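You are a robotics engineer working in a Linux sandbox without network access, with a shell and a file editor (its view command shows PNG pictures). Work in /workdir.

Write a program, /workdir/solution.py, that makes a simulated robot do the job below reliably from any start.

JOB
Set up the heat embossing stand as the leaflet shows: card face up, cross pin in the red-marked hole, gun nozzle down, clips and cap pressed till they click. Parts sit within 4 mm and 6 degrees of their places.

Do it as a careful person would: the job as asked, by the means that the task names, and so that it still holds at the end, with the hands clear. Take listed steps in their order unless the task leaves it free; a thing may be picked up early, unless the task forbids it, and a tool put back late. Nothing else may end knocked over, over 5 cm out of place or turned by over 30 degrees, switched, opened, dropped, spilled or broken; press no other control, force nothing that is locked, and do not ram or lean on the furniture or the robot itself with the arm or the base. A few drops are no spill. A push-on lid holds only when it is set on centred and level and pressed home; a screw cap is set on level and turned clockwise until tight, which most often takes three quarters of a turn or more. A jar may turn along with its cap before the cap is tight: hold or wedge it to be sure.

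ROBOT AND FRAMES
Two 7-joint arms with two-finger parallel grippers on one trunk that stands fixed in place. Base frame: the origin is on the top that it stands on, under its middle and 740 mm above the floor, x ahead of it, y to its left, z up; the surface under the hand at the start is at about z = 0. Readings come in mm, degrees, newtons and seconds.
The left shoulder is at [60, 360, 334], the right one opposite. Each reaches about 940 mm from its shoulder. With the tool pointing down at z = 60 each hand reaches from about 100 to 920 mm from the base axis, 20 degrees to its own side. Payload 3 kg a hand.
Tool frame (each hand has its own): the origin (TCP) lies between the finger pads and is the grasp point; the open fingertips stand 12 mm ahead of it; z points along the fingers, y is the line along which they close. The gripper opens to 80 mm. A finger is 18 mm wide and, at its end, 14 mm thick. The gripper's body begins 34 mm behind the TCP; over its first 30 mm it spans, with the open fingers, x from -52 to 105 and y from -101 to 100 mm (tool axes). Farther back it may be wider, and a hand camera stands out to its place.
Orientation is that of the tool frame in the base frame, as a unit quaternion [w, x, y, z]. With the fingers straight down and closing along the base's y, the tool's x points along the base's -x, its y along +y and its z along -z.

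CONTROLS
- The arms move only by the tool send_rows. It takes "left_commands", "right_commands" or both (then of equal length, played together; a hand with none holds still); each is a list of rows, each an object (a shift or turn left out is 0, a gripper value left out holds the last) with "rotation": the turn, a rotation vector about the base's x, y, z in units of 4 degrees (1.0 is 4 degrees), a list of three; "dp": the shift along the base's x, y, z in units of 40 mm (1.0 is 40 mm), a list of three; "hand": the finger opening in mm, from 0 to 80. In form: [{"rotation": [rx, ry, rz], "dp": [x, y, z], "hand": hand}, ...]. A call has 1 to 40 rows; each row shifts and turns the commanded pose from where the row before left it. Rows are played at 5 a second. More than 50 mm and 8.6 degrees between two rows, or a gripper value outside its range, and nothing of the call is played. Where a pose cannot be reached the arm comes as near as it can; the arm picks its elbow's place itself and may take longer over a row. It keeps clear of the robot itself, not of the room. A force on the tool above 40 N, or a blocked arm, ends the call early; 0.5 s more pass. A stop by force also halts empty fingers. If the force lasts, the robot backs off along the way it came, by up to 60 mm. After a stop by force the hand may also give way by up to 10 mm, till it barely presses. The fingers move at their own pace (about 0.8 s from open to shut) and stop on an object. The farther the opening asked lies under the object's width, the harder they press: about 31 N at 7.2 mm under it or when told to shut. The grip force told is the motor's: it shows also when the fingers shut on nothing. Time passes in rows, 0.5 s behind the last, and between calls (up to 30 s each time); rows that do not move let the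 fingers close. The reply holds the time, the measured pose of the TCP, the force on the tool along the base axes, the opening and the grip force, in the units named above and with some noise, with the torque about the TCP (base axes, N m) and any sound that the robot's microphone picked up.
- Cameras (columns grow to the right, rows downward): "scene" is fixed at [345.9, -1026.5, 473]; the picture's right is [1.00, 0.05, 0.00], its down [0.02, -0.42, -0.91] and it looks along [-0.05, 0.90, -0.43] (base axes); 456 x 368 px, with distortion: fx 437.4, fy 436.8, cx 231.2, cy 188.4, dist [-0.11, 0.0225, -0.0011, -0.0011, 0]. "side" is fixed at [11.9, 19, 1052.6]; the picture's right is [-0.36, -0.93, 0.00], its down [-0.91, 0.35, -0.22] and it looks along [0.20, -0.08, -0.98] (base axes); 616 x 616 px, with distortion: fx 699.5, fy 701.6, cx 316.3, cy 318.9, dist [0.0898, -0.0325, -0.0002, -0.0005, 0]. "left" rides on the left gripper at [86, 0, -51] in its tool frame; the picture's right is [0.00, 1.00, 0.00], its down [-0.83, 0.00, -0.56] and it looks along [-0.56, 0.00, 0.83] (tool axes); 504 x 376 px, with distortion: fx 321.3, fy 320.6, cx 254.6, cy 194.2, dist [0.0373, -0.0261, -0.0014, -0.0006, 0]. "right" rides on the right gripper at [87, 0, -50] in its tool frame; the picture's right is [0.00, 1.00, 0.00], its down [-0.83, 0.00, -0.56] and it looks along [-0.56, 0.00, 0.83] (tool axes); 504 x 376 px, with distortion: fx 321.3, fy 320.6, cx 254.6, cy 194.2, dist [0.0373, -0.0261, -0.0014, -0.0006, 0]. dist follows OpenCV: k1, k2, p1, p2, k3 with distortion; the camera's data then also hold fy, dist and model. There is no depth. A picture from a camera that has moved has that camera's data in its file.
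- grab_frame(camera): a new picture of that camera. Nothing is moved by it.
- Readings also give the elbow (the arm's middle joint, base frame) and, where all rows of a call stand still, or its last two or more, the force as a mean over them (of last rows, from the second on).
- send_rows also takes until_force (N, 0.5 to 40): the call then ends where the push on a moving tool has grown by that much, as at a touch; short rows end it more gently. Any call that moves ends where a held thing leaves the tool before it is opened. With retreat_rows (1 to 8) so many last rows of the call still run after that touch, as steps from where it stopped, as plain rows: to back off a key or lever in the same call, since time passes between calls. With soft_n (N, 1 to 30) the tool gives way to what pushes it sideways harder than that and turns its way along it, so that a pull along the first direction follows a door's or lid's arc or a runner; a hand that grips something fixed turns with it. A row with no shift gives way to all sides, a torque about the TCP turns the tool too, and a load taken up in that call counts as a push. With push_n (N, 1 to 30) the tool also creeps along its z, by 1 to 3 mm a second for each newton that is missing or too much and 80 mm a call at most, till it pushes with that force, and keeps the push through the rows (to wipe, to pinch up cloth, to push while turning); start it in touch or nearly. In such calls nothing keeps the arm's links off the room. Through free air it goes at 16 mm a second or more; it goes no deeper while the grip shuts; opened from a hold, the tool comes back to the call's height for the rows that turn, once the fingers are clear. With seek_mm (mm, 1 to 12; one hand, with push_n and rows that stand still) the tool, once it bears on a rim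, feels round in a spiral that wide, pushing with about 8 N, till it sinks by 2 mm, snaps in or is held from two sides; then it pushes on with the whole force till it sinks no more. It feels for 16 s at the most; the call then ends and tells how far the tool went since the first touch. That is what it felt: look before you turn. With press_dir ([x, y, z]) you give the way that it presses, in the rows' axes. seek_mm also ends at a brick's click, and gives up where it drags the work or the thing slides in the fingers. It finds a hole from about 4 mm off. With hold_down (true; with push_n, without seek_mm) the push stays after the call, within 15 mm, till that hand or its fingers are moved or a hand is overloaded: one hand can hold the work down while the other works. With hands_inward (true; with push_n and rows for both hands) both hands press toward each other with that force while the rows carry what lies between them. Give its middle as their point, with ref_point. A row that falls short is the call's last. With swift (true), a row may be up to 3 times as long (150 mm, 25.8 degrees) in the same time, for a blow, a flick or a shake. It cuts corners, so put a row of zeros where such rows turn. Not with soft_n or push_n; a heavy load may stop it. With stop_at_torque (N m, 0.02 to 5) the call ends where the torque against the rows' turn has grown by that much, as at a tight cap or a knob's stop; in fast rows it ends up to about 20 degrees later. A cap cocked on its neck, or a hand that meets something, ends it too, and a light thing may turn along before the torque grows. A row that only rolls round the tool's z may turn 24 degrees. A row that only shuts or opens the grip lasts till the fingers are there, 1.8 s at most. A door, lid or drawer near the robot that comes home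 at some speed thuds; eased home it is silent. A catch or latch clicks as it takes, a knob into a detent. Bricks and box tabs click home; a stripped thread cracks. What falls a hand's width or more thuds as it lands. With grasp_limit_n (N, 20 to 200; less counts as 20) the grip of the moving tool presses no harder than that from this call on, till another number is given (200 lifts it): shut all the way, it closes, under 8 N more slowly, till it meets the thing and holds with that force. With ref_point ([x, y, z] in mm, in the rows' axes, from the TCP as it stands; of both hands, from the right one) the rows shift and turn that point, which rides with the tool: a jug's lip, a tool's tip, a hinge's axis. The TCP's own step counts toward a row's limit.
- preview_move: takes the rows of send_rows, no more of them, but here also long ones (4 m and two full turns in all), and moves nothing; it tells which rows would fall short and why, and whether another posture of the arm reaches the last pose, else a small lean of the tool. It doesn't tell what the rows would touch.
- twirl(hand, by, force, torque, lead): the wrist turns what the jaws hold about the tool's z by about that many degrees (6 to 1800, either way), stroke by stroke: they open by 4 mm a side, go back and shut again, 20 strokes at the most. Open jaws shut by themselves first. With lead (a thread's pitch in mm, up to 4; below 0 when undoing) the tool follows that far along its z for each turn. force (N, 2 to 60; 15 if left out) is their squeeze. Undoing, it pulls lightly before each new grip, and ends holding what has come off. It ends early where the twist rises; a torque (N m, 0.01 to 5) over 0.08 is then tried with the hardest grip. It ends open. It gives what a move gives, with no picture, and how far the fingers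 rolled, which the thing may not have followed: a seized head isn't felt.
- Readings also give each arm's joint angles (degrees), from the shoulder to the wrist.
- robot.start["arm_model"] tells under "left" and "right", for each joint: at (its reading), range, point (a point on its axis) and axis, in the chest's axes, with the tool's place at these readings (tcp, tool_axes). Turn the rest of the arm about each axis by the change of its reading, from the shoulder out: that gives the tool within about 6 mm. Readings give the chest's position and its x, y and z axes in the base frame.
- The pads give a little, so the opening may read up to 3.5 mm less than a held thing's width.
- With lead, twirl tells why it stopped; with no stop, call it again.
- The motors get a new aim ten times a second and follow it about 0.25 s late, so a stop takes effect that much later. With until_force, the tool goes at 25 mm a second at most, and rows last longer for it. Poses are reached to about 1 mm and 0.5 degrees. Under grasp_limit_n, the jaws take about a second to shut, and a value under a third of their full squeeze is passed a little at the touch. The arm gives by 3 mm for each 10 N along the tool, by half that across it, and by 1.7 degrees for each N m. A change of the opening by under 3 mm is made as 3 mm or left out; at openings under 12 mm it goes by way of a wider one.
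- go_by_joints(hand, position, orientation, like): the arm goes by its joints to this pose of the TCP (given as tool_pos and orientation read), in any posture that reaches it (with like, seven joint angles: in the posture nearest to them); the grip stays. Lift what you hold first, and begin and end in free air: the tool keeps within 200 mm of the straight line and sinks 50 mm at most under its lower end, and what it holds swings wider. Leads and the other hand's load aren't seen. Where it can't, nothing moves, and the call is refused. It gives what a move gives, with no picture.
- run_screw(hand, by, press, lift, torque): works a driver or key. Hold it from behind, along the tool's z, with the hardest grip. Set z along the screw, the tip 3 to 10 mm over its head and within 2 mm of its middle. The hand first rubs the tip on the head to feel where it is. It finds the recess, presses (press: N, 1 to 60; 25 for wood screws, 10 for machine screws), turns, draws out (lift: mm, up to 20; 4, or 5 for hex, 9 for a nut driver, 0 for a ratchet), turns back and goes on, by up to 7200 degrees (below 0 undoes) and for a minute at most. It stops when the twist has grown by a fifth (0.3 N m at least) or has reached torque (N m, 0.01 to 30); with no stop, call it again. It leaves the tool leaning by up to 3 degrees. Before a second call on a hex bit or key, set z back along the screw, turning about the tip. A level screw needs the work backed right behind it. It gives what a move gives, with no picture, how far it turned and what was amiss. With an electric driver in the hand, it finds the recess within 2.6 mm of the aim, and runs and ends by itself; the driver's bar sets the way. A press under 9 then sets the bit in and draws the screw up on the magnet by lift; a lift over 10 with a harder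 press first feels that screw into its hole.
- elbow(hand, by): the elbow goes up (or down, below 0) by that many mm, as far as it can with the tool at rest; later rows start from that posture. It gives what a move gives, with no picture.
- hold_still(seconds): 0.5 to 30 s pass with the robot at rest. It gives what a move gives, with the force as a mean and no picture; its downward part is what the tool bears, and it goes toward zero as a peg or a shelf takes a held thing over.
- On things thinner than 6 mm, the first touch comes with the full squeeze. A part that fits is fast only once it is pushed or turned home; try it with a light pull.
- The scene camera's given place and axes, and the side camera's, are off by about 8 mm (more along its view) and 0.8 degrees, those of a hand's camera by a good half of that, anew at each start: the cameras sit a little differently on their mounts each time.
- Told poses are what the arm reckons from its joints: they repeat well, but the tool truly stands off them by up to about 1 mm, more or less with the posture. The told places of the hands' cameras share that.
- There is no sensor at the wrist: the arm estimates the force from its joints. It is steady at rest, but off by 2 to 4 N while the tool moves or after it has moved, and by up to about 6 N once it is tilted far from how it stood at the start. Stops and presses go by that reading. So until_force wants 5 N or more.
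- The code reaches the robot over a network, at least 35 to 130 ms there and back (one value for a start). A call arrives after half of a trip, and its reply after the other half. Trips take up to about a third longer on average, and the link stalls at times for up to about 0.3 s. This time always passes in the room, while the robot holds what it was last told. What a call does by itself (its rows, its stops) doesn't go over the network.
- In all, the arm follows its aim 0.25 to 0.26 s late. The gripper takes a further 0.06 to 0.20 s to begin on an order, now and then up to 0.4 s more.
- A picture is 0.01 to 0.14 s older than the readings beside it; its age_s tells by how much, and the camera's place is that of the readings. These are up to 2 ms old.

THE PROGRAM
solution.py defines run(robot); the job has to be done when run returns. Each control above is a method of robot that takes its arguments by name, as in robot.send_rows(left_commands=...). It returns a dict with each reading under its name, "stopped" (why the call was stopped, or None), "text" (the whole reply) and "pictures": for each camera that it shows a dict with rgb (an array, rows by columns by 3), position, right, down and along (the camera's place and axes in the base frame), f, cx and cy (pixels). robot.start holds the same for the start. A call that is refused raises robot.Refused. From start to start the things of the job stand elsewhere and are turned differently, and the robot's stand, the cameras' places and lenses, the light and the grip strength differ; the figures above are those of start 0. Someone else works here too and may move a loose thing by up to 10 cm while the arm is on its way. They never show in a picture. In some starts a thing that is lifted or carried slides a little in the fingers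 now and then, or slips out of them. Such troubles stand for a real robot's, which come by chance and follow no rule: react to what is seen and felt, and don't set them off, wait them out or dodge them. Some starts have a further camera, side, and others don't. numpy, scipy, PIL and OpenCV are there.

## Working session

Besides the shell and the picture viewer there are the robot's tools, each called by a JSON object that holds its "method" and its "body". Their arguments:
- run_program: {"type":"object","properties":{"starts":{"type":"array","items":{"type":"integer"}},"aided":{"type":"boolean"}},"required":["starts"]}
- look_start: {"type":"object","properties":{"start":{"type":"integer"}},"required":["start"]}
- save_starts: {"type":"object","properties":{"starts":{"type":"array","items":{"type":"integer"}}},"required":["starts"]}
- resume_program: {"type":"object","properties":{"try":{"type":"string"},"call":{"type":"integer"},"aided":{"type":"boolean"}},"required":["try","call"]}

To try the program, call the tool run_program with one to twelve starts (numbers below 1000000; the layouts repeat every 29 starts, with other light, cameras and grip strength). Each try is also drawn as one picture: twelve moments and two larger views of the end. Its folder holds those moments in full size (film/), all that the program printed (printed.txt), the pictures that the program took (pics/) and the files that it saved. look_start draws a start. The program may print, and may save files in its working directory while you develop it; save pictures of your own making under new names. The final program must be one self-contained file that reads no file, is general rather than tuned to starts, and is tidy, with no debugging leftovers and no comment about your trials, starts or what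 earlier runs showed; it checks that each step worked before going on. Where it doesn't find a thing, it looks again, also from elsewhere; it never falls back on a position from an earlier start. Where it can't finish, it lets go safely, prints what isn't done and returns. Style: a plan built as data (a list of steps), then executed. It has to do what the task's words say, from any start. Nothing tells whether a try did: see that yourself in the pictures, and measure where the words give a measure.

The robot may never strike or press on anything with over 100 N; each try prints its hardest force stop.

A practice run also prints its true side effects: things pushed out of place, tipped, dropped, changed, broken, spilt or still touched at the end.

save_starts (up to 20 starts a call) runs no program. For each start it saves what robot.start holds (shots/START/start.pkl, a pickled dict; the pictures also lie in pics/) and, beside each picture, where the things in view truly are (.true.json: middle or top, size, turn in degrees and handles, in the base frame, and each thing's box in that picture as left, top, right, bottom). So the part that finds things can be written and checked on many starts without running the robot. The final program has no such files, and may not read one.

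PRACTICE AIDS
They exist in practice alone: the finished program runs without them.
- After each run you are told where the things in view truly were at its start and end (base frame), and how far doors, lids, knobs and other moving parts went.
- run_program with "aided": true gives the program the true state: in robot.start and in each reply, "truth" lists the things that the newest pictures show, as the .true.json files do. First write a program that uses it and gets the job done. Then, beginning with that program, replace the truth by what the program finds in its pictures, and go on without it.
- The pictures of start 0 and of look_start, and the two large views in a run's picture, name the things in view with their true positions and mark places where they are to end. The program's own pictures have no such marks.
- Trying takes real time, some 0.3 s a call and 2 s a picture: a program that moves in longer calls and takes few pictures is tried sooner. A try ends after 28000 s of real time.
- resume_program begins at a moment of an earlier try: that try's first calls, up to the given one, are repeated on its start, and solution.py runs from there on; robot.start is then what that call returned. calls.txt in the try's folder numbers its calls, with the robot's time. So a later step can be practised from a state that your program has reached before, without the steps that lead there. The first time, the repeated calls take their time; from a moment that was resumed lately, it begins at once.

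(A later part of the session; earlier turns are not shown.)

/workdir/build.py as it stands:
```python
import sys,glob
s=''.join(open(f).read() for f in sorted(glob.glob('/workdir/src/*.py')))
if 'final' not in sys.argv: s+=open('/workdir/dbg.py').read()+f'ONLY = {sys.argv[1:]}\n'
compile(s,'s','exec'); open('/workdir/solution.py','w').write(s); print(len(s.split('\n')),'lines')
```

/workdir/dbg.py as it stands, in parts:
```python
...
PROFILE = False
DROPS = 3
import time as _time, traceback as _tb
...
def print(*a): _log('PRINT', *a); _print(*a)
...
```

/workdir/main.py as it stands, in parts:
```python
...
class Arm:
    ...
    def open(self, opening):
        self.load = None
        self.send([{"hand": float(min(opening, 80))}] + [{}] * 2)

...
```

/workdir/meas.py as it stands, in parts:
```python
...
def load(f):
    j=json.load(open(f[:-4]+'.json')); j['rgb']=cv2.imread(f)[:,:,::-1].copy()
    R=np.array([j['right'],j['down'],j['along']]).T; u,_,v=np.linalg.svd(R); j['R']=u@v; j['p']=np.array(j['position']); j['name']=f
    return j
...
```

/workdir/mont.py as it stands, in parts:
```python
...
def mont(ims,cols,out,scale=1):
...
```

```bash
cd /workdir; cat src/h_skills.py; cat dev.py; cat res.py
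```

```text
# ---------------------------------------------------------------- getting about and looking

OVERVIEW = {"left": [(400, 290, 20), (400, 60, 20), (240, 100, 34), (260, 300, 34)],
            "right": [(400, -400, 20), (400, -170, 20), (240, -70, 34), (260, -270, 34)]}


def go(scene, arm, pose, opening=None):
    """Bring a hand and its load to a pose by the first route that the arm can follow."""
    load = (arm.load, arm.load.in_hand) if arm.load else ()
    for path in routes(scene, arm, arm.pose, pose, max(arm.gap, opening or 0), *load):
        if arm.reaches(path):
            arm.follow(path, opening)
            return arm.raise_elbow()
    raise Trouble(f"the {arm.name} hand has no free path")


def park(scene, arm):
    if not near(arm.pose, arm.parking, 30, 20):
        go(scene, arm, arm.parking)
        arm.untwist()


def make_way(scene, arm):
    for other in scene.arms:
        if other is not arm:
            park(scene, other)


def travel(scene, arm, pose, opening=None):
    """Go to a pose with the other arm out of the way."""
    make_way(scene, arm)
    go(scene, arm, pose, opening)


def look_from(scene, arm, pose):
    travel(scene, arm, pose, 80)
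    return arm.look()


def overview(scene):
    """Pictures of the whole worktop from above."""
    return [look_from(scene, arm, arm.aimed([x, y, 400], 0, tilt, 0))
            for arm in scene.arms for x, y, tilt in OVERVIEW[arm.name]]


def look_round(scene, point, length=260, count=2):
    """Pictures of a point from well different sides."""
    ways = list(itertools.product(range(0, 360, 30), (5, 20, 35)))
    tools = np.array([[arm.aimed(point, heading, tilt, length) for heading, tilt in ways] for arm in scene.arms])
    costs = np.array([awkwardness(arm.side, poses) + 0.5 * near(arm.pose, arm.parking, 30, 20)
                      + np.where(room(poses, *hand_points(80), scene.obstacles()).min(1) > 18, 0, np.inf)
                      for arm, poses in zip(scene.arms, tools)])
    rays = (tools @ CAMERA)[..., :3, 2]
    views = []
    while len(views) < count and np.isfinite(costs.min()):
        index = np.unravel_index(np.argmin(costs), costs.shape)
        costs[index] = np.inf
        with suppress(Trouble):
            views.append(look_from(scene, scene.arms[index[0]], tools[index]))
            costs += 3 * np.exp(-np.square(angle(rays, rays[index]) / 25))
    return views


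def survey(scene):
    """Calibrate the hand cameras and find everything."""
    views = overview(scene)
    for arm in scene.arms:
        find_fingers(finger_view([view for view in views if view.mount is arm.mount]))
    middle = likely_places(BASE, 0, np.arange(0, 360, 4), views, count=1)[0].middle
    for arm in scene.arms[::-1]:
        views += [look_from(scene, arm, arm.aimed(middle, heading * arm.side, tilt, 330))
                  for heading, tilt in ((-50, 10), (50, 20))]
    scene.find_stand(views)
    for part in scene.parts.values():
        scene.find_at_start(part, views)
    for part in scene.parts.values():
        if part.lost:
            with suppress(Trouble):
                relocate(scene, part)
    return views


def inspect(scene):
    """Look the stand over from three sides; a part that has left its place counts as loose again."""
    views = look_round(scene, scene.base.body.middle + 50 * Z, 340, 3)
    scene.track(views)
    for part in [part for part in scene.parts.values() if part.place]:
        if not (scene.confirm(part, views) and part.place.holds(part)):
            with suppress(Trouble):
                look_closer(scene, part)
            if part.lost or not part.place.holds(part):
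                print(f"The {part.name} has left its place.")
                part.place = None


def relocate(scene, part, place=None):
    """Look for a part round the point where it was last, and in the place it was bound for; then everywhere."""
    part.lost = True
    guesses = [Body(part.kind.shape, place.goal)] if place else []
    if part.body:
        spot = part.body.middle
        views = look_round(scene, spot, 340, 3)
        scene.track(views)
        scene.find(part, views, (spot[:2] - 160, np.minimum(spot[:2] + 160, scene.region[1])), guesses + [part.body])
    if part.lost:
        scene.find(part, overview(scene), scene.region, guesses)
    if part.lost:
        raise Trouble(f"the {part.name} was not found")


# ---------------------------------------------------------------- taking and placing

NUDGES = np.array([(0, 0), (0, 0), (0, 1), (0, -1), (1, 0), (-1, 0), (0, 2), (0, -2), (1, 1), (-1, -1), (1, -1), (-1, 1)])


def opening_for(leg):
    return min(80, leg.grip.width + 30)


def feasible(scene, part, leg):
    """Whether the arm can go through with a leg; the end that it cannot reach is shunned from now on."""
    arm, before = leg.arm, backed(leg.taking, STAND_OFF)
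    hover = shift(-leg.place.travel * leg.place.direction) @ leg.leaving
    make_way(scene, arm)
    path = []
    for ways, ends in ((routes(scene, arm, arm.pose, before, opening_for(leg)), [leg.taking]),
                       (routes(scene, arm, leg.taking, hover, leg.grip.width, part, leg.grip.in_hand),
                        [leg.leaving, backed(leg.leaving, STAND_OFF)])):
        path = next(filter(arm.reaches, (path + way + through([way[-1], *ends]) for way in ways)), None)
        if not path:
            arm.shunned.append(ends[0])
            return False
    return True


def make_room(scene, part, place):
    """Move aside one of the fewest parts that keep the hands from this one; a pot may even leave its ring for it."""
    points = np.vstack([part.body.points, carry(place.goal, part.kind.shape.skin[0])])
    gaps = {other: other.body.gap(points).min() for other in scene.parts.values()
            if not (other.lost or other is part) and (not other.place or other.kind.shape in POTS.values())}
    blockers = sorted((other for other in gaps if gaps[other] < 100), key=lambda other: (not other.place, -gaps[other]))
    if blockers and best_leg(scene.without(blockers), part, place):
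        for other in blockers:
            fewer = [each for each in blockers if each is not other]
            if fewer and best_leg(scene.without(fewer), part, place):
                blockers = fewer
        for other in blockers[::-1]:
            for spot in free_places(scene, other):
                leg = best_leg(scene, other, spot)
                if leg and leg.place is spot:
                    print(f"Moving the {other.name} aside to get at the {part.name}.")
                    return move(scene, other, spot)
    raise Trouble(f"no grip on the {part.name} leaves the hand enough room")


def approach(scene, part, place):
    """Plan a leg and look at the part from just before the grip, till plan and picture agree."""
    looked, looks, doubted = None, 0, []
    for _ in range(24):
        leg = best_leg(scene, part, place, 0.7 * looks)
        if not leg:
            make_room(scene, part, place)
            looked = None
            continue
        arm, before = leg.arm, backed(leg.taking, STAND_OFF)
        if not feasible(scene, part, leg):
            continue
        if looked is arm and near(arm.pose, before, 12, 12):
            return leg
        travel(scene, arm, before, opening_for(leg))
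        looked, looks, view = arm, looks + 1, arm.look()
        if not scene.refine(part, view):
            part.lost = True
            raise Trouble(f"the {part.name} is not where it was")
        for other in scene.missing(view, part):
            if other not in doubted:
                print(f"The {other.name} seems to have been moved.")
                looked, doubted = None, doubted + [other]
                relocate(scene, other)
    raise Trouble(f"no arm reaches the {part.name} and its place")


def take(scene, part, leg):
    """Grip a part; at a thin one the fingertips dig on till they are below it or touch what it lies on."""
    arm, kind, width = leg.arm, part.kind, leg.grip.width
    opening, aim = min(80, width + PLAY_TO_TAKE), backed(leg.taking, -kind.dig)
    arm.follow(line(arm.pose, backed(leg.taking, STAND_OFF)) * 2, opening)
    for rest, step in ((5, 5), (0, 2), (0, 2)):
        if not near(arm.pose, aim, 0.7, 0.7):
            arm.feel(backed(aim, rest), step)
    if not near(arm.pose, leg.taking, 2 + kind.dig, 2):
        raise Trouble(f"the hand touched something on its way to the {part.name}")
    arm.shut(kind.squeeze)
    for _ in range(3):
        if kind.dig and arm.gap > width + 0.4:
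            arm.open(opening)
            arm.send(arm.rows([backed(arm.pose, 0.9)]) + [{}])
            arm.shut(kind.squeeze)
    if not width - 4 < arm.gap < width + 2.5:
        raise Trouble(f"the fingers shut to {arm.gap:.0f} mm, which does not fit the {part.name}")
    held = inverse(arm.pose) @ leg.taking
    centred = shift(-held[1, 3] * Y) @ turn(swing(held[:3, 1], Y), held[:3, 3]) @ held
    arm.load, arm.span = part, width
    part.in_hand, part.views, part.place, part.clicked = centred @ leg.grip.in_hand, [], None, False


def feel_home(arm, home, place):
    """Go on toward the tool's pose at the place while there is headway; tell how far short it ends."""
    direction, before = place.direction, np.inf
    across = unit(np.cross(direction, [0.9, 0.1, 0.1]))
    for _ in range(10):
        left = (home[:3, 3] - arm.pose[:3, 3]) @ direction
        arm.feel(shift((left + place.beyond) * direction) @ arm.pose, force=7 if np.isinf(before) else 10)
        short = (home[:3, 3] - arm.pose[:3, 3]) @ direction
        if short < place.slack or short > before - 1:
            break
        before = short
        arm.wiggle(np.c_[across, np.cross(direction, across), direction])
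    return short


def put(scene, part, leg):
    """Bring the part to its place and feel it home, with small nudges while it is held up short."""
    arm, place, clicks = leg.arm, leg.place, leg.arm.clicks
    spin = inverse(place.goal) @ leg.leaving @ leg.grip.in_hand
    tip = np.ptp(part.kind.shape.bounds, axis=0) / 2 * place.way

    def tool_at(depth, nudge=(0, 0)):
        return shift(depth * place.direction) @ place.goal @ shift([*nudge, 0]) @ spin @ inverse(part.in_hand)

    def draw_back():
        depth = (arm.pose[:3, 3] - tool_at(0)[:3, 3]) @ place.direction
        arm.follow(line(arm.pose, shift(-(depth + place.travel) * place.direction) @ arm.pose, 8))

    scene.follow_load(arm)
    if place.on_way(part):
        if place.bears:
            feel_home(arm, tool_at(0), place)
            return let_go(scene, arm)
        draw_back()
    travel(scene, arm, tool_at(-place.travel))
    for nudge in NUDGES * place.stride:
        view = arm.look()
        scene.measure_load(arm, view)
        if place.host:
            scene.track([view])
        if not near(tool_at(0), leg.leaving, 40, 30):
            raise Trouble(f"the {part.name} has slid too far in the fingers")
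        arm.settle(tool_at(-place.travel, nudge), carry(part.in_hand, part.kind.shape.middle + tip))
        short = feel_home(arm, tool_at(0, nudge), place)
        if short < place.slack:
            break
        draw_back()
    else:
        raise Trouble(f"the {part.name} is held up {short:.0f} mm short of its place")
    if place.preload:
        arm.send(arm.rows(line(arm.pose, tool_at(place.preload - max(short - 1, 0), nudge), 1.5)) + [{}])
    if place.clicks and arm.clicks == clicks:
        arm.press(place.direction)
    part.clicked = arm.clicks > clicks
    let_go(scene, arm)


def let_go(scene, arm):
    """Open the fingers a little and draw them off."""
    if arm.load:
        scene.follow_load(arm)
    arm.open(arm.gap + PLAY_TO_LEAVE + 1)
    arm.follow(line(arm.pose, backed(arm.pose, STAND_OFF), 10))


def put_back(scene, part, leg):
    """Return a part to where it was taken from; failing that, lower it till it touches something."""
    arm = leg.arm
    try:
        put(scene, part, replace(leg, leaving=leg.taking, place=resting_place(leg.taking @ leg.grip.in_hand)))
    except Trouble:
        if arm.load:
            arm.feel(shift(-arm.pose[2, 3] * Z) @ arm.pose)
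        let_go(scene, arm)


def move(scene, part, place):
    """Carry a part one leg toward its place and look where it has come to rest."""
    leg = approach(scene, part, place)
    try:
        take(scene, part, leg)
        put(scene, part, leg)
    except Trouble:
        leg.arm.shunned += [leg.taking, leg.leaving]
        if leg.arm.load:
            put_back(scene, part, leg)
        else:
            let_go(scene, leg.arm)
        raise
    check(scene, part, leg.place, leg.arm.look())


def check(scene, part, place, view):
    """Measure a part that has been set down; if it does not show in its place, look from other sides too."""
    scene.track([view])
    if not (scene.confirm(part, [view]) and (place.holds(part) or not place.host)):
        look_closer(scene, part)


def look_closer(scene, part):
    """Measure a part together with the stand from close by; search for it if it does not show there."""
    views = look_round(scene, part.body.middle, 240 + part.kind.shape.radius / 2)
    scene.track(views)
    if not scene.confirm(part, views):
        relocate(scene, part)


def press_home(scene, part, place):
    """Press on top of a part with the shut fingers."""
    top = part.kind.shape.bounds[1][2] + FINGERTIP
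    tools = np.array([part.body.pose @ shift(top * Z) @ turn(heading * Z) @ DOWN for heading in ROUND])
    costs = np.array([awkwardness(arm.side, tools) for arm in scene.arms]) + crowding(tools, 0, scene.obstacles(part))
    if np.isinf(costs.min()):
        raise Trouble(f"there is no room to press the {part.name}")
    index = np.unravel_index(np.argmin(costs), costs.shape)
    arm, tool = scene.arms[index[0]], tools[index[1]]
    travel(scene, arm, backed(tool, STAND_OFF))
    arm.shut()
    arm.feel(backed(tool, -4), 3)
    clicks = arm.clicks
    for step in (1.0, 2.5, 4.0):
        if arm.clicks == clicks:
            arm.press(place.direction, step)
    part.clicked = arm.clicks > clicks
    arm.follow(line(arm.pose, backed(tool, STAND_OFF), 10), 50)
    check(scene, part, place, arm.look())
import sys,glob,json,pickle,os,time,types
import numpy as np, cv2
from mont import mont
def source(): return ''.join(open(f).read() for f in sorted(glob.glob('/workdir/src/*.py')))
open('/workdir/main.py','w').write(source())
from main import *
import main
CAMT=frame(np.array([[0,1,0],[-0.826,0,-0.564],[-0.564,0,0.826]]).T,[86.5,0,-50.5])
def loadpic(f):
    j=json.load(open(f[:-4]+'.json')); j['rgb']=cv2.imread(f)[:,:,::-1].copy(); return j
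def survey(run):
    s=int(run.split('start')[1]); st=pickle.load(open(f'shots/{s}/start.pkl','rb')); out={}
    for h in SIDES:
        q=st[h+'_orientation']; tool=frame(Rotation.from_quat(q[1:]+q[:1]).as_matrix(),st[h+'_tool_pos']); m=Mount()
        out[h]=[]
        for f in sorted(glob.glob(f'runs/{run}/pics/*_{h}.png'),key=lambda f:int(os.path.basename(f).split('_')[0]))[1:]:
            j=loadpic(f); out[h].append(View(j,st[h+'_finger_gap'],m))
    f=glob.glob(f'runs/{run}/**/truth.json',recursive=True)
    if f: return out,json.load(open(f[0]))
    T={}
    for f in glob.glob(f'shots/{s%29 if s>39 else s}/pics/*.true.json'):
        j=json.load(open(f)); j=j if isinstance(j,list) else [v for v in j.values() if isinstance(v,list)][0]
        for t in j:
            if 'centre' in t: T[t['name'],tuple(t['centre'])]=t
    return {h:out[h][:6] for h in out},list(T.values())
def draw(view,bodies,others=(),size=450,extra=None,pad=15):
    P=[view.edges(b,others)[0] for b in bodies]+([extra] if extra is not None else []); P=np.vstack(P)
    if len(P)<3: return None
    uv=view.project(P)[0]; H,W=view.image.shape[:2]
    lo=np.maximum(uv.min(0)-pad,0).astype(int); hi=np.minimum(uv.max(0)+pad,[W,H]).astype(int); S=size/max(hi-lo)
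    im=(255*(view.image[lo[1]:hi[1],lo[0]:hi[0],::-1]/255.)**.7).astype(np.uint8); im=cv2.resize(im,None,fx=S,fy=S,interpolation=cv2.INTER_CUBIC)
    for q in uv: cv2.circle(im,tuple(((q-lo+.5)*S*4-2).astype(int)),4,(0,255,0),-1,cv2.LINE_AA,2)
    return im
np.set_printoptions(precision=2,suppress=True,linewidth=200)
def calibrated(run):
    V,T=survey(run); b=[x for x in T if x['name']=='stand base'][0]['centre']
    for h in V: find_fingers(finger_view(V[h]))
    allv=V['left']+V['right']; return V,allv,T,calibrate(Body(BASE,shift([b[0],b[1],9])),allv)
def dims(make,par,cases,reach=(3,2,2),spread=(3,3,3,.01,.01,3)):
    "make(par)->Shape; cases: list of (pose,views,others). fits par"
    from scipy.optimize import least_squares
    par=dict(par); keys=list(par); cases=[list(c) for c in cases]
    for pix in reach:
        sh=make(par); A=[];B=[]; res=[]
        alt=[make({**par,k:par[k]+1e-3}) for k in keys]
        for a in alt: a.step=sh.step
        H=np.eye(len(keys))*1e-2; gsum=np.zeros(len(keys))
        for c in cases:
            body=fit(Body(sh,c[0]),c[1],spread,c[2],pix); c[0]=body.pose; rows=[];O=[];W=[]
            for v in c[1]:
                e=carry(inverse(body.pose),v.eye); P0,T0,out=sh.contour(e); P=carry(body.pose,P0); ok=v.sees(P,body,c[2])
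                if ok.sum()<2: continue
                alts=[a.contour(e)[0] for a in alt]
                if any(len(x)!=len(P0) for x in alts): continue
                uv,n,g=v.trace(P[ok],T0[ok]@body.pose[:3,:3].T); o,cl=v.search(uv,n,pix)
                J=np.array([dot((x-P0)[ok]@body.pose[:3,:3].T,g)/1e-3 for x in alts]).T
                rows.append(np.c_[J,levers(P[ok],g,body.middle)]);O.append(o);W.append(cl/(1+(o/.5)**2))
            if not rows: continue
            R=np.vstack(rows);O=np.concatenate(O);W=np.concatenate(W); n=len(keys); res.append(O[W>.1])
            M=R.T*W@R+np.diag([0]*n+list(4/np.array(spread)**2)); g=R.T*W@O; K=M[:n,n:]@np.linalg.inv(M[n:,n:])
            H+=M[:n,:n]-K@M[n:,:n]; gsum+=g[:n]-K@g[n:]
        st=np.linalg.solve(H,gsum)*1.3; par={k:par[k]+d for k,d in zip(keys,st)}
    sd=np.sqrt(np.diag(np.linalg.inv(H)))*.5
    print('med %.2f'%np.median(abs(np.concatenate(res))),' '.join(f'{k}={par[k]:.2f}±{s:.2f}' for k,s in zip(keys,sd)))
    return par,cases

def shape_of(n): return BASE if n=='base' else KINDS['clip' if 'clip' in n else n].shape
def records(run):
    R=pickle.load(open(glob.glob(f'runs/{run}/**/rec.pkl',recursive=True)[0],'rb'))
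    files=sorted([f for f in glob.glob(f'runs/{run}/pics/*.png') if not os.path.basename(f).startswith('000_')],key=lambda f:int(os.path.basename(f).split('_')[0]))
    def view(i): d=R['views'][i]; return View(loadpic(files[i]),d['gap'],Mount(d['mount']))
    for r in R['rec']: r['bodies']={k:Body(shape_of(k),p) for k,p in r['poses'].items()}
    return R['rec'],view
import sys,glob,re
"res.py run: short report"
for d in sorted(glob.glob(f'runs/{sys.argv[1]}_start*'),key=lambda d:int(d.split('start')[1])):
    try: L=open(d+'/log.txt').read().split('\n')
    except Exception: print(d,'no log'); continue
    print('==',d, 'legs',sum('shut' in l and 'PRINT' not in l for l in L),'wiggles',sum('wiggle' in l for l in L),'previews short',sum('preview_move' in l for l in L), 'stage',sum('STAGE' in l for l in L), L[-2])
    last=None; n=0
    for l in L:
        if re.search('PRINT|EXC|STOPPED|leant|out of reach',l):
            k=l.split('] ',1)[-1]
            if k!=last and 'held thing' not in k and 'elbow' not in k and n<int(sys.argv[2] if len(sys.argv)>2 else 9): print('  ',l[:170]); n+=1
            last=k
```

```bash
cd /workdir; cp -r src src_042; sed -i 's/^DROPS = 3/DROPS = 0/' dbg.py; python3 build.py final; grep -c DEBUG solution.py
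```

```text
1939 lines
0
```

{"method": "run_program", "body": {"starts": [100,101,102,103,104,105]}}

```text
start 100: the program ran to its end; ended at 580 s after 448 calls; force stops 0; side effects: none; picture: runs/043_start100/film.png
truly, at the start (base frame, mm): gold powder pot middle [290.0, 46.0, 28.0], turned 135.0 degrees; copper powder pot middle [197.0, 73.0, 19.0], turned -137.0 degrees; silver powder pot middle [201.0, 8.0, 19.0], turned -84.0 degrees; white tile middle [476.0, 271.0, 13.0], turned 88.0 degrees; powdered card middle [380.0, 305.0, 20.0], turned -90.0 degrees; square column middle [490.0, 185.0, 88.0], turned -90.0 degrees; cross pin middle [406.0, -188.0, 18.0], turned 152.0 degrees; holder arm middle [388.0, 159.0, 25.0], turned -87.0 degrees; cordless heat gun middle [496.0, -260.0, 32.0], turned -180.0 degrees; red clip middle [272.0, 342.0, 18.0], turned 83.0 degrees; red clip middle [275.0, 397.0, 16.0], turned 11.0 degrees; column cap middle [125.0, 116.0, 8.0], turned 4.0 degrees; heat stand leaflet middle [664.0, 41.0, 133.0], turned -90.0 degrees; napkin middle [430.0, 561.0, 27.0], its own corners [[329.0, 667.0, 45.0], [367.0, 530.0, 0.0], [522.0, 466.0, 8.0], [581.0, 547.0, 15.0]], 23% lying open; stand base middle [430.0, 0.0, 31.0], turned -90.0 degrees; purple project board middle [385.0, 0.0, 16.0], turned -90.0 degrees
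truly, at the end (base frame, mm): gold powder pot middle [380.0, -86.0, 42.0], turned 148.0 degrees; copper powder pot middle [431.0, -85.0, 42.0], turned 164.0 degrees; silver powder pot middle [480.0, -86.0, 42.0], turned -124.0 degrees; white tile middle [403.0, 35.0, 27.0], turned 90.0 degrees; powdered card middle [402.0, 36.0, 33.0], turned -90.0 degrees; square column middle [476.0, 36.0, 102.0], turned -90.0 degrees; cross pin middle [476.0, 32.0, 110.0], turned -1.0 degrees; holder arm middle [432.0, 36.0, 126.0], turned -90.0 degrees; cordless heat gun middle [397.0, 36.0, 175.0], turned -41.0 degrees; red clip middle [402.0, -18.0, 44.0], turned 93.0 degrees; red clip middle [402.0, 88.0, 44.0], turned 24.0 degrees; column cap middle [474.0, 36.0, 181.0], turned -16.0 degrees
Trying again, as the gold pot is not where it was.
The stand is set up.

start 101: the program ran to its end; ended at 658 s after 488 calls; force stops 0; side effects: none; picture: runs/043_start101/film.png
truly, at the start (base frame, mm): gold powder pot middle [199.0, -58.0, 19.0], turned 164.0 degrees; copper powder pot middle [297.0, -55.0, 28.0], turned -56.0 degrees; silver powder pot middle [230.0, -137.0, 28.0], turned -144.0 degrees; white tile middle [552.0, 151.0, 13.0], turned -139.0 degrees; powdered card middle [380.0, 155.0, 20.0], turned -90.0 degrees; square column middle [490.0, 35.0, 88.0], turned -90.0 degrees; cross pin middle [405.0, -338.0, 18.0], turned 152.0 degrees; holder arm middle [372.0, 45.0, 25.0], turned -90.0 degrees; cordless heat gun middle [496.0, -410.0, 32.0], turned -180.0 degrees; red clip middle [271.0, 206.0, 18.0], turned 14.0 degrees; red clip middle [213.0, 92.0, 16.0], turned 115.0 degrees; column cap middle [236.0, 0.0, 17.0],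 turned 41.0 degrees; heat stand leaflet middle [671.0, -180.0, 133.0], turned -92.0 degrees; stand base middle [430.0, -150.0, 31.0], turned -90.0 degrees; purple project board middle [385.0, -150.0, 16.0], turned -90.0 degrees; napkin middle [431.0, 411.0, 27.0], its own corners [[329.0, 517.0, 45.0], [367.0, 380.0, 0.0], [522.0, 315.0, 8.0], [581.0, 396.0, 15.0]], 23% lying open
truly, at the end (base frame, mm): gold powder pot middle [380.0, -237.0, 42.0], turned 134.0 degrees; copper powder pot middle [430.0, -236.0, 42.0], turned -77.0 degrees; silver powder pot middle [481.0, -236.0, 42.0], turned -43.0 degrees; white tile middle [403.0, -115.0, 27.0], turned -90.0 degrees; powdered card middle [402.0, -114.0, 33.0], turned -90.0 degrees; square column middle [476.0, -114.0, 102.0], turned -90.0 degrees; cross pin middle [476.0, -121.0, 110.0], turned -171.0 degrees; holder arm middle [432.0, -113.0, 126.0], turned -90.0 degrees; cordless heat gun middle [397.0, -112.0, 175.0], turned -106.0 degrees; red clip middle [402.0, -168.0, 44.0], turned -26.0 degrees; red clip middle [402.0, -62.0, 44.0], turned 56.0 degrees; column cap middle [474.0, -113.0, 181.0], turned 41.0 degrees; heat stand leaflet middle [671.0, -180.0, 133.0], turned -92.0 degrees
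The stand is set up.

start 102: the program ran to its end; ended at 564 s after 426 calls; force stops 0; side effects: none; picture: runs/043_start102/film.png
truly, at the start (base frame, mm): gold powder pot middle [140.0, 6.0, 19.0], turned -85.0 degrees; copper powder pot middle [309.0, -203.0, 28.0], turned -73.0 degrees; silver powder pot middle [245.0, -18.0, 28.0], turned 140.0 degrees; white tile middle [380.0, 296.0, 12.0], turned 96.0 degrees; powdered card middle [380.0, 205.0, 20.0], turned -90.0 degrees; square column middle [490.0, 85.0, 88.0], turned -90.0 degrees; cross pin middle [405.0, -288.0, 18.0], turned 152.0 degrees; holder arm middle [372.0, 95.0, 25.0], turned -90.0 degrees; cordless heat gun middle [496.0, -360.0, 32.0], turned -180.0 degrees; red clip middle [170.0, 197.0, 9.0], turned -132.0 degrees; red clip middle [303.0, 259.0, 18.0], turned 52.0 degrees; column cap middle [227.0, 43.0, 17.0], turned -88.0 degrees; heat stand leaflet middle [670.0, -126.0, 133.0], turned -92.0 degrees; napkin middle [431.0, 461.0, 27.0], its own corners [[329.0, 567.0, 45.0], [367.0, 430.0, 0.0], [522.0, 365.0, 8.0], [581.0, 446.0, 15.0]], 23% lying open; stand base middle [430.0, -100.0, 31.0], turned -90.0 degrees; purple project board middle [385.0, -100.0, 16.0], turned -90.0 degrees
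truly, at the end (base frame, mm): gold powder pot middle [380.0, -186.0, 42.0], turned 165.0 degrees; copper powder pot middle [431.0, -186.0, 42.0], turned -93.0 degrees; silver powder pot middle [481.0, -185.0, 42.0], turned 110.0 degrees; white tile middle [403.0, -64.0, 27.0], turned 90.0 degrees; powdered card middle [402.0, -65.0, 33.0], turned -90.0 degrees; square column middle [476.0, -65.0, 102.0], turned -90.0 degrees; cross pin middle [476.0, -70.0, 110.0], turned 0.0 degrees; holder arm middle [432.0, -65.0, 126.0], turned -90.0 degrees; cordless heat gun middle [397.0, -65.0, 175.0], turned -72.0 degrees; red clip middle [402.0, -12.0, 44.0], turned -162.0 degrees; red clip middle [402.0, -118.0, 44.0], turned 21.0 degrees; column cap middle [474.0, -65.0, 181.0], turned -110.0 degrees
The stand is set up.

start 103: the program ran to its end; ended at 634 s after 485 calls; force stops 1, the hardest at 40 N; side effects: none; picture: runs/043_start103/film.png
truly, at the start (base frame, mm): gold powder pot middle [182.0, -146.0, 17.0], turned 85.0 degrees; copper powder pot middle [199.0, -206.0, 19.0], turned 113.0 degrees; silver powder pot middle [291.0, -97.0, 28.0], turned 134.0 degrees; white tile middle [558.0, 230.0, 12.0], turned -164.0 degrees; powdered card middle [380.0, 205.0, 20.0], turned -90.0 degrees; square column middle [490.0, 85.0, 88.0], turned -90.0 degrees; cross pin middle [405.0, -288.0, 18.0], turned 152.0 degrees; holder arm middle [372.0, 95.0, 25.0], turned -90.0 degrees; cordless heat gun middle [496.0, -360.0, 32.0], turned -180.0 degrees; red clip middle [163.0, 171.0, 9.0], turned 125.0 degrees; red clip middle [227.0, 275.0, 18.0], turned -75.0 degrees; column cap middle [322.0, 6.0, 17.0], turned 92.0 degrees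; heat stand leaflet middle [670.0, -100.0, 133.0], turned -90.0 degrees; stand base middle [430.0, -100.0, 31.0], turned -90.0 degrees; purple project board middle [385.0, -100.0, 16.0], turned -90.0 degrees; napkin middle [431.0, 461.0, 27.0], its own corners [[329.0, 567.0, 45.0], [367.0, 430.0, 0.0], [522.0, 365.0, 8.0], [581.0, 446.0, 15.0]], 23% lying open
truly, at the end (base frame, mm): gold powder pot middle [381.0, -186.0, 42.0], turned -163.0 degrees; copper powder pot middle [430.0, -187.0, 42.0], turned 101.0 degrees; silver powder pot middle [480.0, -186.0, 42.0], turned 113.0 degrees; white tile middle [402.0, -65.0, 27.0], turned 90.0 degrees; powdered card middle [402.0, -64.0, 33.0], turned -90.0 degrees; square column middle [476.0, -65.0, 102.0], turned -90.0 degrees; cross pin middle [476.0, -71.0, 110.0], turned -179.0 degrees; holder arm middle [432.0, -65.0, 126.0], turned -90.0 degrees; cordless heat gun middle [397.0, -65.0, 175.0], turned -71.0 degrees; red clip middle [402.0, -12.0, 44.0], turned 95.0 degrees; red clip middle [402.0, -118.0, 44.0], turned -56.0 degrees; column cap middle [474.0, -65.0, 181.0], turned 1.0 degrees
Trying again, as the copper pot is not where it was.
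Trying again, as the hand touched something on its way to the cap.
The stand is set up.

start 104: the program ran to its end; ended at 896 s after 641 calls; force stops 0; side effects: none; picture: runs/043_start104/film.png
truly, at the start (base frame, mm): gold powder pot middle [301.0, -46.0, 28.0], turned 154.0 degrees; copper powder pot middle [305.0, 11.0, 28.0], turned 85.0 degrees; silver powder pot middle [180.0, 56.0, 17.0], turned 88.0 degrees; white tile middle [485.0, 355.0, 11.0], turned 117.0 degrees; powdered card middle [380.0, 255.0, 20.0], turned -90.0 degrees; square column middle [490.0, 135.0, 88.0], turned -90.0 degrees; cross pin middle [405.0, -238.0, 18.0], turned 152.0 degrees; holder arm middle [372.0, 145.0, 25.0], turned -90.0 degrees; cordless heat gun middle [496.0, -310.0, 32.0], turned -180.0 degrees; red clip middle [268.0, 229.0, 18.0], turned 81.0 degrees; red clip middle [222.0, 331.0, 18.0], turned -103.0 degrees; column cap middle [299.0, 63.0, 17.0], turned -13.0 degrees; heat stand leaflet middle [670.0, -50.0, 133.0], turned -90.0 degrees; napkin middle [431.0, 511.0, 27.0], its own corners [[329.0, 617.0, 45.0], [367.0, 480.0, 0.0], [522.0, 415.0, 8.0], [581.0, 496.0, 15.0]], 23% lying open; stand base middle [430.0, -50.0, 31.0], turned -90.0 degrees; purple project board middle [385.0, -50.0, 16.0], turned -90.0 degrees
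truly, at the end (base frame, mm): gold powder pot middle [380.0, -136.0, 42.0], turned 154.0 degrees; copper powder pot middle [430.0, -135.0, 42.0], turned 35.0 degrees; silver powder pot middle [480.0, -136.0, 42.0], turned -5.0 degrees; white tile middle [403.0, -15.0, 27.0], turned 90.0 degrees; powdered card middle [402.0, -15.0, 33.0], turned -90.0 degrees; square column middle [476.0, -16.0, 102.0], turned -90.0 degrees; cross pin middle [476.0, -19.0, 110.0], turned 179.0 degrees; holder arm middle [432.0, -16.0, 126.0], turned -90.0 degrees; cordless heat gun middle [397.0, -16.0, 175.0], turned -52.0 degrees; red clip middle [402.0, -68.0, 44.0], turned 57.0 degrees; red clip middle [402.0, 38.0, 44.0], turned -114.0 degrees; column cap middle [474.0, -17.0, 181.0], turned -31.0 degrees
The pin has left its place.
The stand is set up.

start 105: the program ran to its end; ended at 1005 s after 837 calls; force stops 0; side effects: none; picture: runs/043_start105/film.png
truly, at the start (base frame, mm): gold powder pot middle [282.0, -141.0, 28.0], turned 27.0 degrees; copper powder pot middle [197.0, -168.0, 19.0], turned 154.0 degrees; silver powder pot middle [272.0, -205.0, 28.0], turned 13.0 degrees; white tile middle [504.0, 280.0, 13.0], turned -22.0 degrees; powdered card middle [380.0, 205.0, 20.0], turned -90.0 degrees; square column middle [490.0, 85.0, 88.0], turned -90.0 degrees; cross pin middle [406.0, -288.0, 18.0], turned 152.0 degrees; holder arm middle [372.0, 95.0, 25.0], turned -90.0 degrees; cordless heat gun middle [496.0, -360.0, 32.0], turned -180.0 degrees; red clip middle [171.0, 237.0, 9.0], turned 16.0 degrees; red clip middle [285.0, 191.0, 18.0], turned 47.0 degrees; column cap middle [213.0, 43.0, 14.0], turned -144.0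 degrees; stand base middle [430.0, -100.0, 31.0], turned -90.0 degrees; heat stand leaflet middle [669.0, -21.0, 133.0], turned -91.0 degrees; purple project board middle [385.0, -100.0, 16.0], turned -90.0 degrees; napkin middle [431.0, 461.0, 27.0], its own corners [[329.0, 567.0, 45.0], [367.0, 430.0, 0.0], [522.0, 366.0, 8.0], [581.0, 447.0, 15.0]], 23% lying open
truly, at the end (base frame, mm): gold powder pot middle [380.0, -186.0, 42.0], turned 43.0 degrees; copper powder pot middle [430.0, -185.0, 42.0], turned 144.0 degrees; silver powder pot middle [480.0, -185.0, 42.0], turned -6.0 degrees; white tile middle [401.0, -65.0, 27.0], turned -89.0 degrees; powdered card middle [401.0, -65.0, 33.0], turned -90.0 degrees; square column middle [475.0, -64.0, 102.0], turned -89.0 degrees; cross pin middle [475.0, -68.0, 110.0], turned 179.0 degrees; holder arm middle [431.0, -65.0, 126.0], turned -89.0 degrees; cordless heat gun middle [-23.0, -143.0, 23.0], turned -15.0 degrees; red clip middle [401.0, -118.0, 44.0], turned 18.0 degrees; red clip middle [400.0, -12.0, 44.0], turned 27.0 degrees; column cap middle [473.0, -64.0, 181.0], turned 91.0 degrees
Trying again, as the gun was not found.
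Trying again, as the gun was not found.
Trying again, as the gun was not found.
Trying again, as the gun was not found.
Trying again, as the gun was not found.
Trying again, as the gun was not found.
Trying again, as the gun was not found.
Trying again, as the gun was not found.
Stopping, as the gun could not be brought to its place.
Not done: hang the gun nozzle down in the holder's ring
```

```bash
cd /workdir; ls runs/043_start105 runs/043_start105/film | head -40; grep -n -i "thud\|heard\|left the\|stopp" runs/043_start105/calls.txt | head -20; wc -l runs/043_start105/calls.txt; sed -n 1,5p runs/043_start105/calls.txt
```

```text
runs/043_start105:
calls.txt
film
film.png
pics
printed.txt
solution.py

runs/043_start105/film:
00_0s.png
01_36s.png
02_85s.png
03_128s.png
04_181s.png
05_255s.png
06_316s.png
07_440s.png
08_604s.png
09_787s.png
10_874s.png
11_1005s.png
837 runs/043_start105/calls.txt
1 0.1 s preview_move
2 2.5 s send_rows
3 2.6 s preview_move
4 4.2 s send_rows
5 5.2 s send_rows
```

View /workdir/runs/043_start105/film.png

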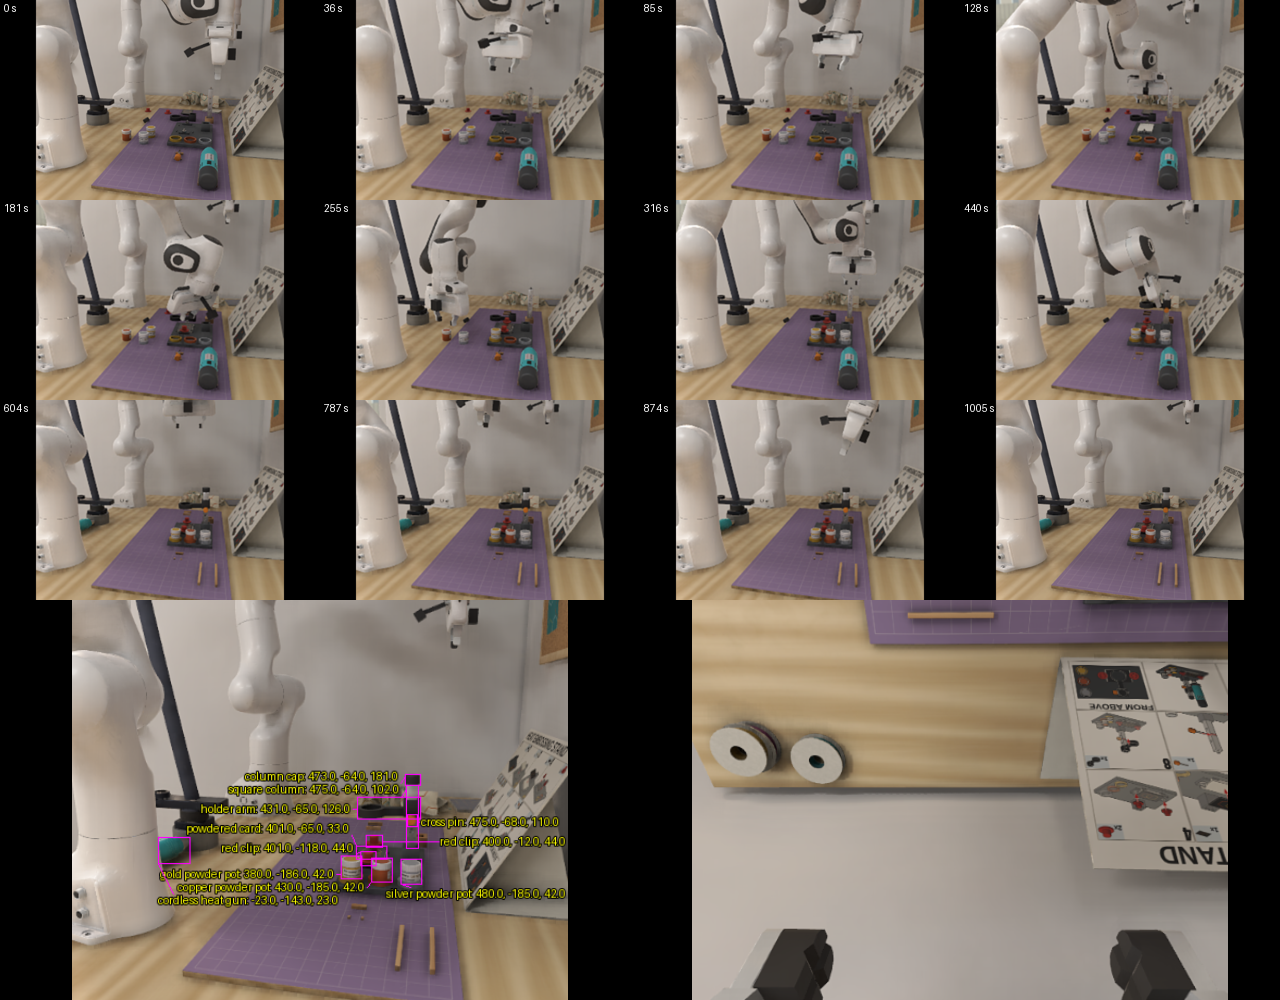

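```bash
cd /workdir; cat mont.py; awk '$2>490 && $2<575' runs/043_start105/calls.txt | tr '\n' ';'; echo; ls runs/043_start105/pics/*.png | sed 's/.*\///' | sort -n | tr '\n' ' ' | cut -c1-1500
```

```text
import sys,cv2,numpy as np
def mont(ims,cols,out,scale=1):
    ims=[cv2.imread(i) if isinstance(i,str) else i for i in ims]
    h=max(i.shape[0] for i in ims);w=max(i.shape[1] for i in ims)
    rows=(len(ims)+cols-1)//cols
    M=np.zeros((rows*h,cols*w,3),np.uint8)
    for k,i in enumerate(ims):
        M[k//cols*h:k//cols*h+i.shape[0],k%cols*w:k%cols*w+i.shape[1]]=i
    if scale!=1: M=cv2.resize(M,None,fx=scale,fy=scale,interpolation=cv2.INTER_CUBIC if scale>1 else cv2.INTER_AREA)
    cv2.imwrite(out,M)
if __name__=='__main__':
    mont(sys.argv[4:],int(sys.argv[2]),sys.argv[1],float(sys.argv[3]))
390 491.1 s send_rows;391 492.0 s send_rows;392 493.8 s send_rows;393 494.0 s preview_move;394 498.4 s send_rows;395 499.3 s send_rows;396 499.4 s grab_frame;397 504.2 s send_rows;398 505.2 s send_rows;399 506.2 s send_rows;400 507.2 s send_rows;401 512.9 s send_rows;402 514.3 s send_rows;403 516.9 s send_rows;404 518.5 s send_rows;405 519.5 s send_rows;406 519.6 s grab_frame;407 520.2 s preview_move;408 523.2 s send_rows;409 524.2 s send_rows;410 524.3 s grab_frame;411 524.4 s preview_move;412 527.8 s send_rows;413 527.9 s preview_move;414 531.9 s send_rows;415 532.9 s send_rows;416 533.0 s grab_frame;417 534.2 s preview_move;418 535.6 s send_rows;419 536.6 s send_rows;420 536.6 s grab_frame;421 536.8 s preview_move;422 540.2 s send_rows;423 540.3 s preview_move;424 543.6 s send_rows;425 544.6 s send_rows;426 544.7 s grab_frame;427 544.9 s preview_move;428 548.2 s send_rows;429 548.3 s preview_move;430 553.9 s send_rows;431 554.9 s send_rows;432 555.0 s grab_frame;433 557.9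 s preview_move;434 563.5 s send_rows;435 564.5 s send_rows;436 564.6 s grab_frame;437 564.7 s preview_move;438 567.0 s send_rows;439 568.0 s send_rows;440 568.1 s grab_frame;441 568.2 s preview_move;442 570.2 s send_rows;443 571.2 s send_rows;444 571.3 s grab_frame;445 571.4 s preview_move;446 573.4 s send_rows;447 574.4 s send_rows;448 574.5 s grab_frame;449 574.6 s preview_move;
000_left.png 000_right.png 000_scene.png 000_side.png 007_left.png 011_left.png 016_left.png 020_left.png 027_right.png 032_right.png 036_right.png 041_right.png 046_right.png 051_right.png 058_left.png 063_left.png 070_left.png 083_left.png 093_left.png 102_right.png 115_right.png 123_right.png 131_right.png 143_right.png 157_right.png 163_right.png 175_right.png 192_right.png 201_left.png 212_left.png 220_left.png 227_left.png 238_left.png 246_left.png 252_left.png 263_left.png 274_left.png 282_right.png 294_right.png 305_right.png 313_left.png 324_left.png 332_left.png 338_left.png 348_left.png 357_left.png 366_right.png 376_right.png 387_right.png 393_right.png 404_right.png 419_right.png 425_right.png 436_right.png 447_right.png 451_right.png 457_left.png 461_left.png 468_right.png 474_left.png 478_left.png 482_left.png 486_left.png 491_left.png 497_right.png 501_right.png 505_right.png 509_right.png 513_right.png 520_left.png 527_right.png 533_left.png 537_left.png 541_left.png 545_left.png 552_right.png 556_right.png 560_right.png 564_right.png 568_right.png 574_left.png 581_right.png 587_left.png 591_left.png 595_left.png 599_left.png 605_right.png 609_right.png 613_right.png 617_right.png 622_right.png 628_left.png 634_right.png 640_left.png 644_left.png 648_left.png 653_left.png 659_right.png 663_right.png 667_right.png 671_right.png 675_right.png 682_left.png 690_right.png 696_left.png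 700_left.png 704_left.png 708_left.png 714_right.png 718_right.png 722_right.png
```

```bash
cd /workdir; P=runs/043_start105/pics; python3 mont.py v/s.png 3 0.85 $P/393_right.png $P/404_right.png $P/419_right.png $P/425_right.png $P/436_right.png $P/447_right.png; awk '$2>440 && $2<525' runs/043_start105/calls.txt | tr '\n' ';'; python3 - <<'E'
import json
for n in (387,393,404,419,425,436,447):
    j=json.load(open(f'/workdir/runs/043_start105/pics/{n}_right.json')); print(n,{k:j[k] for k in j if k in('position','along','t')})
E
```

```text
346 441.6 s send_rows;347 443.2 s send_rows;348 444.2 s send_rows;349 444.3 s grab_frame;350 445.4 s preview_move;351 445.6 s preview_move;352 445.7 s preview_move;353 448.5 s send_rows;354 449.5 s send_rows;355 449.6 s grab_frame;356 450.7 s preview_move;357 450.9 s preview_move;358 452.2 s send_rows;359 454.4 s send_rows;360 455.6 s send_rows;361 457.4 s send_rows;362 457.6 s preview_move;363 462.6 s send_rows;364 463.6 s send_rows;365 463.6 s grab_frame;366 464.9 s send_rows;367 465.9 s send_rows;368 466.9 s send_rows;369 469.4 s send_rows;370 470.4 s send_rows;371 471.4 s send_rows;372 472.4 s send_rows;373 473.4 s send_rows;374 474.4 s send_rows;375 475.4 s send_rows;376 476.4 s send_rows;377 477.8 s send_rows;378 479.4 s send_rows;379 480.4 s send_rows;380 480.5 s grab_frame;381 481.7 s preview_move;382 481.9 s preview_move;383 482.0 s preview_move;384 485.1 s send_rows;385 486.1 s send_rows;386 486.2 s grab_frame;387 487.5 s preview_move;388 487.7 s preview_move;389 488.7 s send_rows;390 491.1 s send_rows;391 492.0 s send_rows;392 493.8 s send_rows;393 494.0 s preview_move;394 498.4 s send_rows;395 499.3 s send_rows;396 499.4 s grab_frame;397 504.2 s send_rows;398 505.2 s send_rows;399 506.2 s send_rows;400 507.2 s send_rows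;401 512.9 s send_rows;402 514.3 s send_rows;403 516.9 s send_rows;404 518.5 s send_rows;405 519.5 s send_rows;406 519.6 s grab_frame;407 520.2 s preview_move;408 523.2 s send_rows;409 524.2 s send_rows;410 524.3 s grab_frame;411 524.4 s preview_move;387 {'position': [493.7, -63.5, 244.9], 'along': [-0.245, 0.0024, -0.9696]}
393 {'position': [251.0, 47.8, 141.4], 'along': [-0.1867, -0.0318, -0.9819]}
404 {'position': [440.4, -152.3, 235.0], 'along': [0.2476, 0.6581, -0.7111]}
419 {'position': [436.8, -160.8, 263.6], 'along': [0.254, 0.6716, -0.696]}
425 {'position': [513.0, -464.6, 121.0], 'along': [-0.1414, 0.6309, -0.7629]}
436 {'position': [374.9, -20.7, 325.3], 'along': [0.1805, -0.7587, -0.6258]}
447 {'position': [372.2, 1.0, 304.7], 'along': [0.1582, -0.4792, -0.8633]}
```

View /workdir/v/s.png

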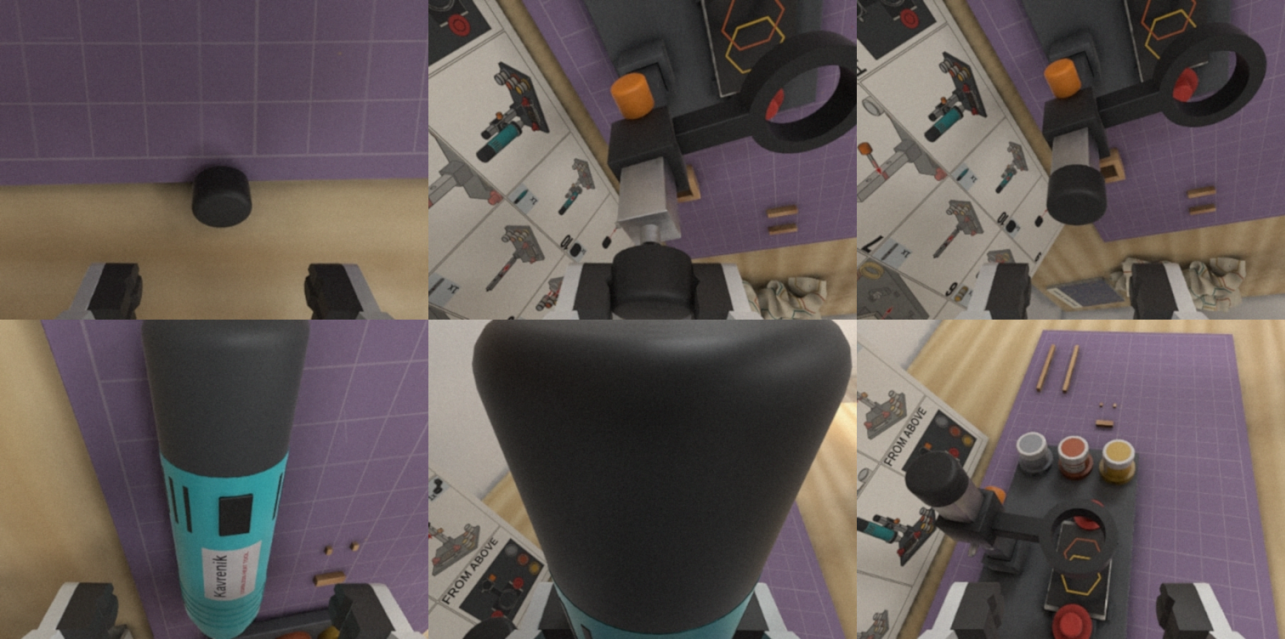

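```bash
cd /workdir; cat > t20.py <<'E'
import glob,json,os,sys,cv2,numpy as np
from mont import mont
ims=[]
for run in sys.argv[1:]:
    fs=sorted([f for f in glob.glob(f'runs/{run}/pics/*_right.png')],key=lambda f:int(os.path.basename(f).split('_')[0]))
    for f in fs:
        j=json.load(open(f[:-4]+'.json'))
        if j['position'][2]>300 and j['position'][2]<345 and -0.72<j['along'][2]<-0.45 and j['along'][1]<0:
            print(f,j['position'],j['along']); ims.append(f); break
mont(ims,3,'v/s.png',.85)
E
python3 t20.py 043_start10{0,1,2,3,4,5}
```

```text
runs/043_start100/pics/466_right.png [355.4, 71.3, 322.8] [0.5422, -0.5965, -0.5917]
runs/043_start101/pics/501_right.png [391.0, -69.7, 326.1] [-0.087, -0.7616, -0.6422]
runs/043_start102/pics/441_right.png [377.0, -26.1, 328.0] [0.1805, -0.7029, -0.688]
runs/043_start103/pics/502_right.png [375.3, -19.7, 324.4] [0.1812, -0.7651, -0.6179]
runs/043_start104/pics/621_right.png [362.0, 29.7, 324.1] [0.4304, -0.6723, -0.6022]
runs/043_start105/pics/436_right.png [374.9, -20.7, 325.3] [0.1805, -0.7587, -0.6258]
```

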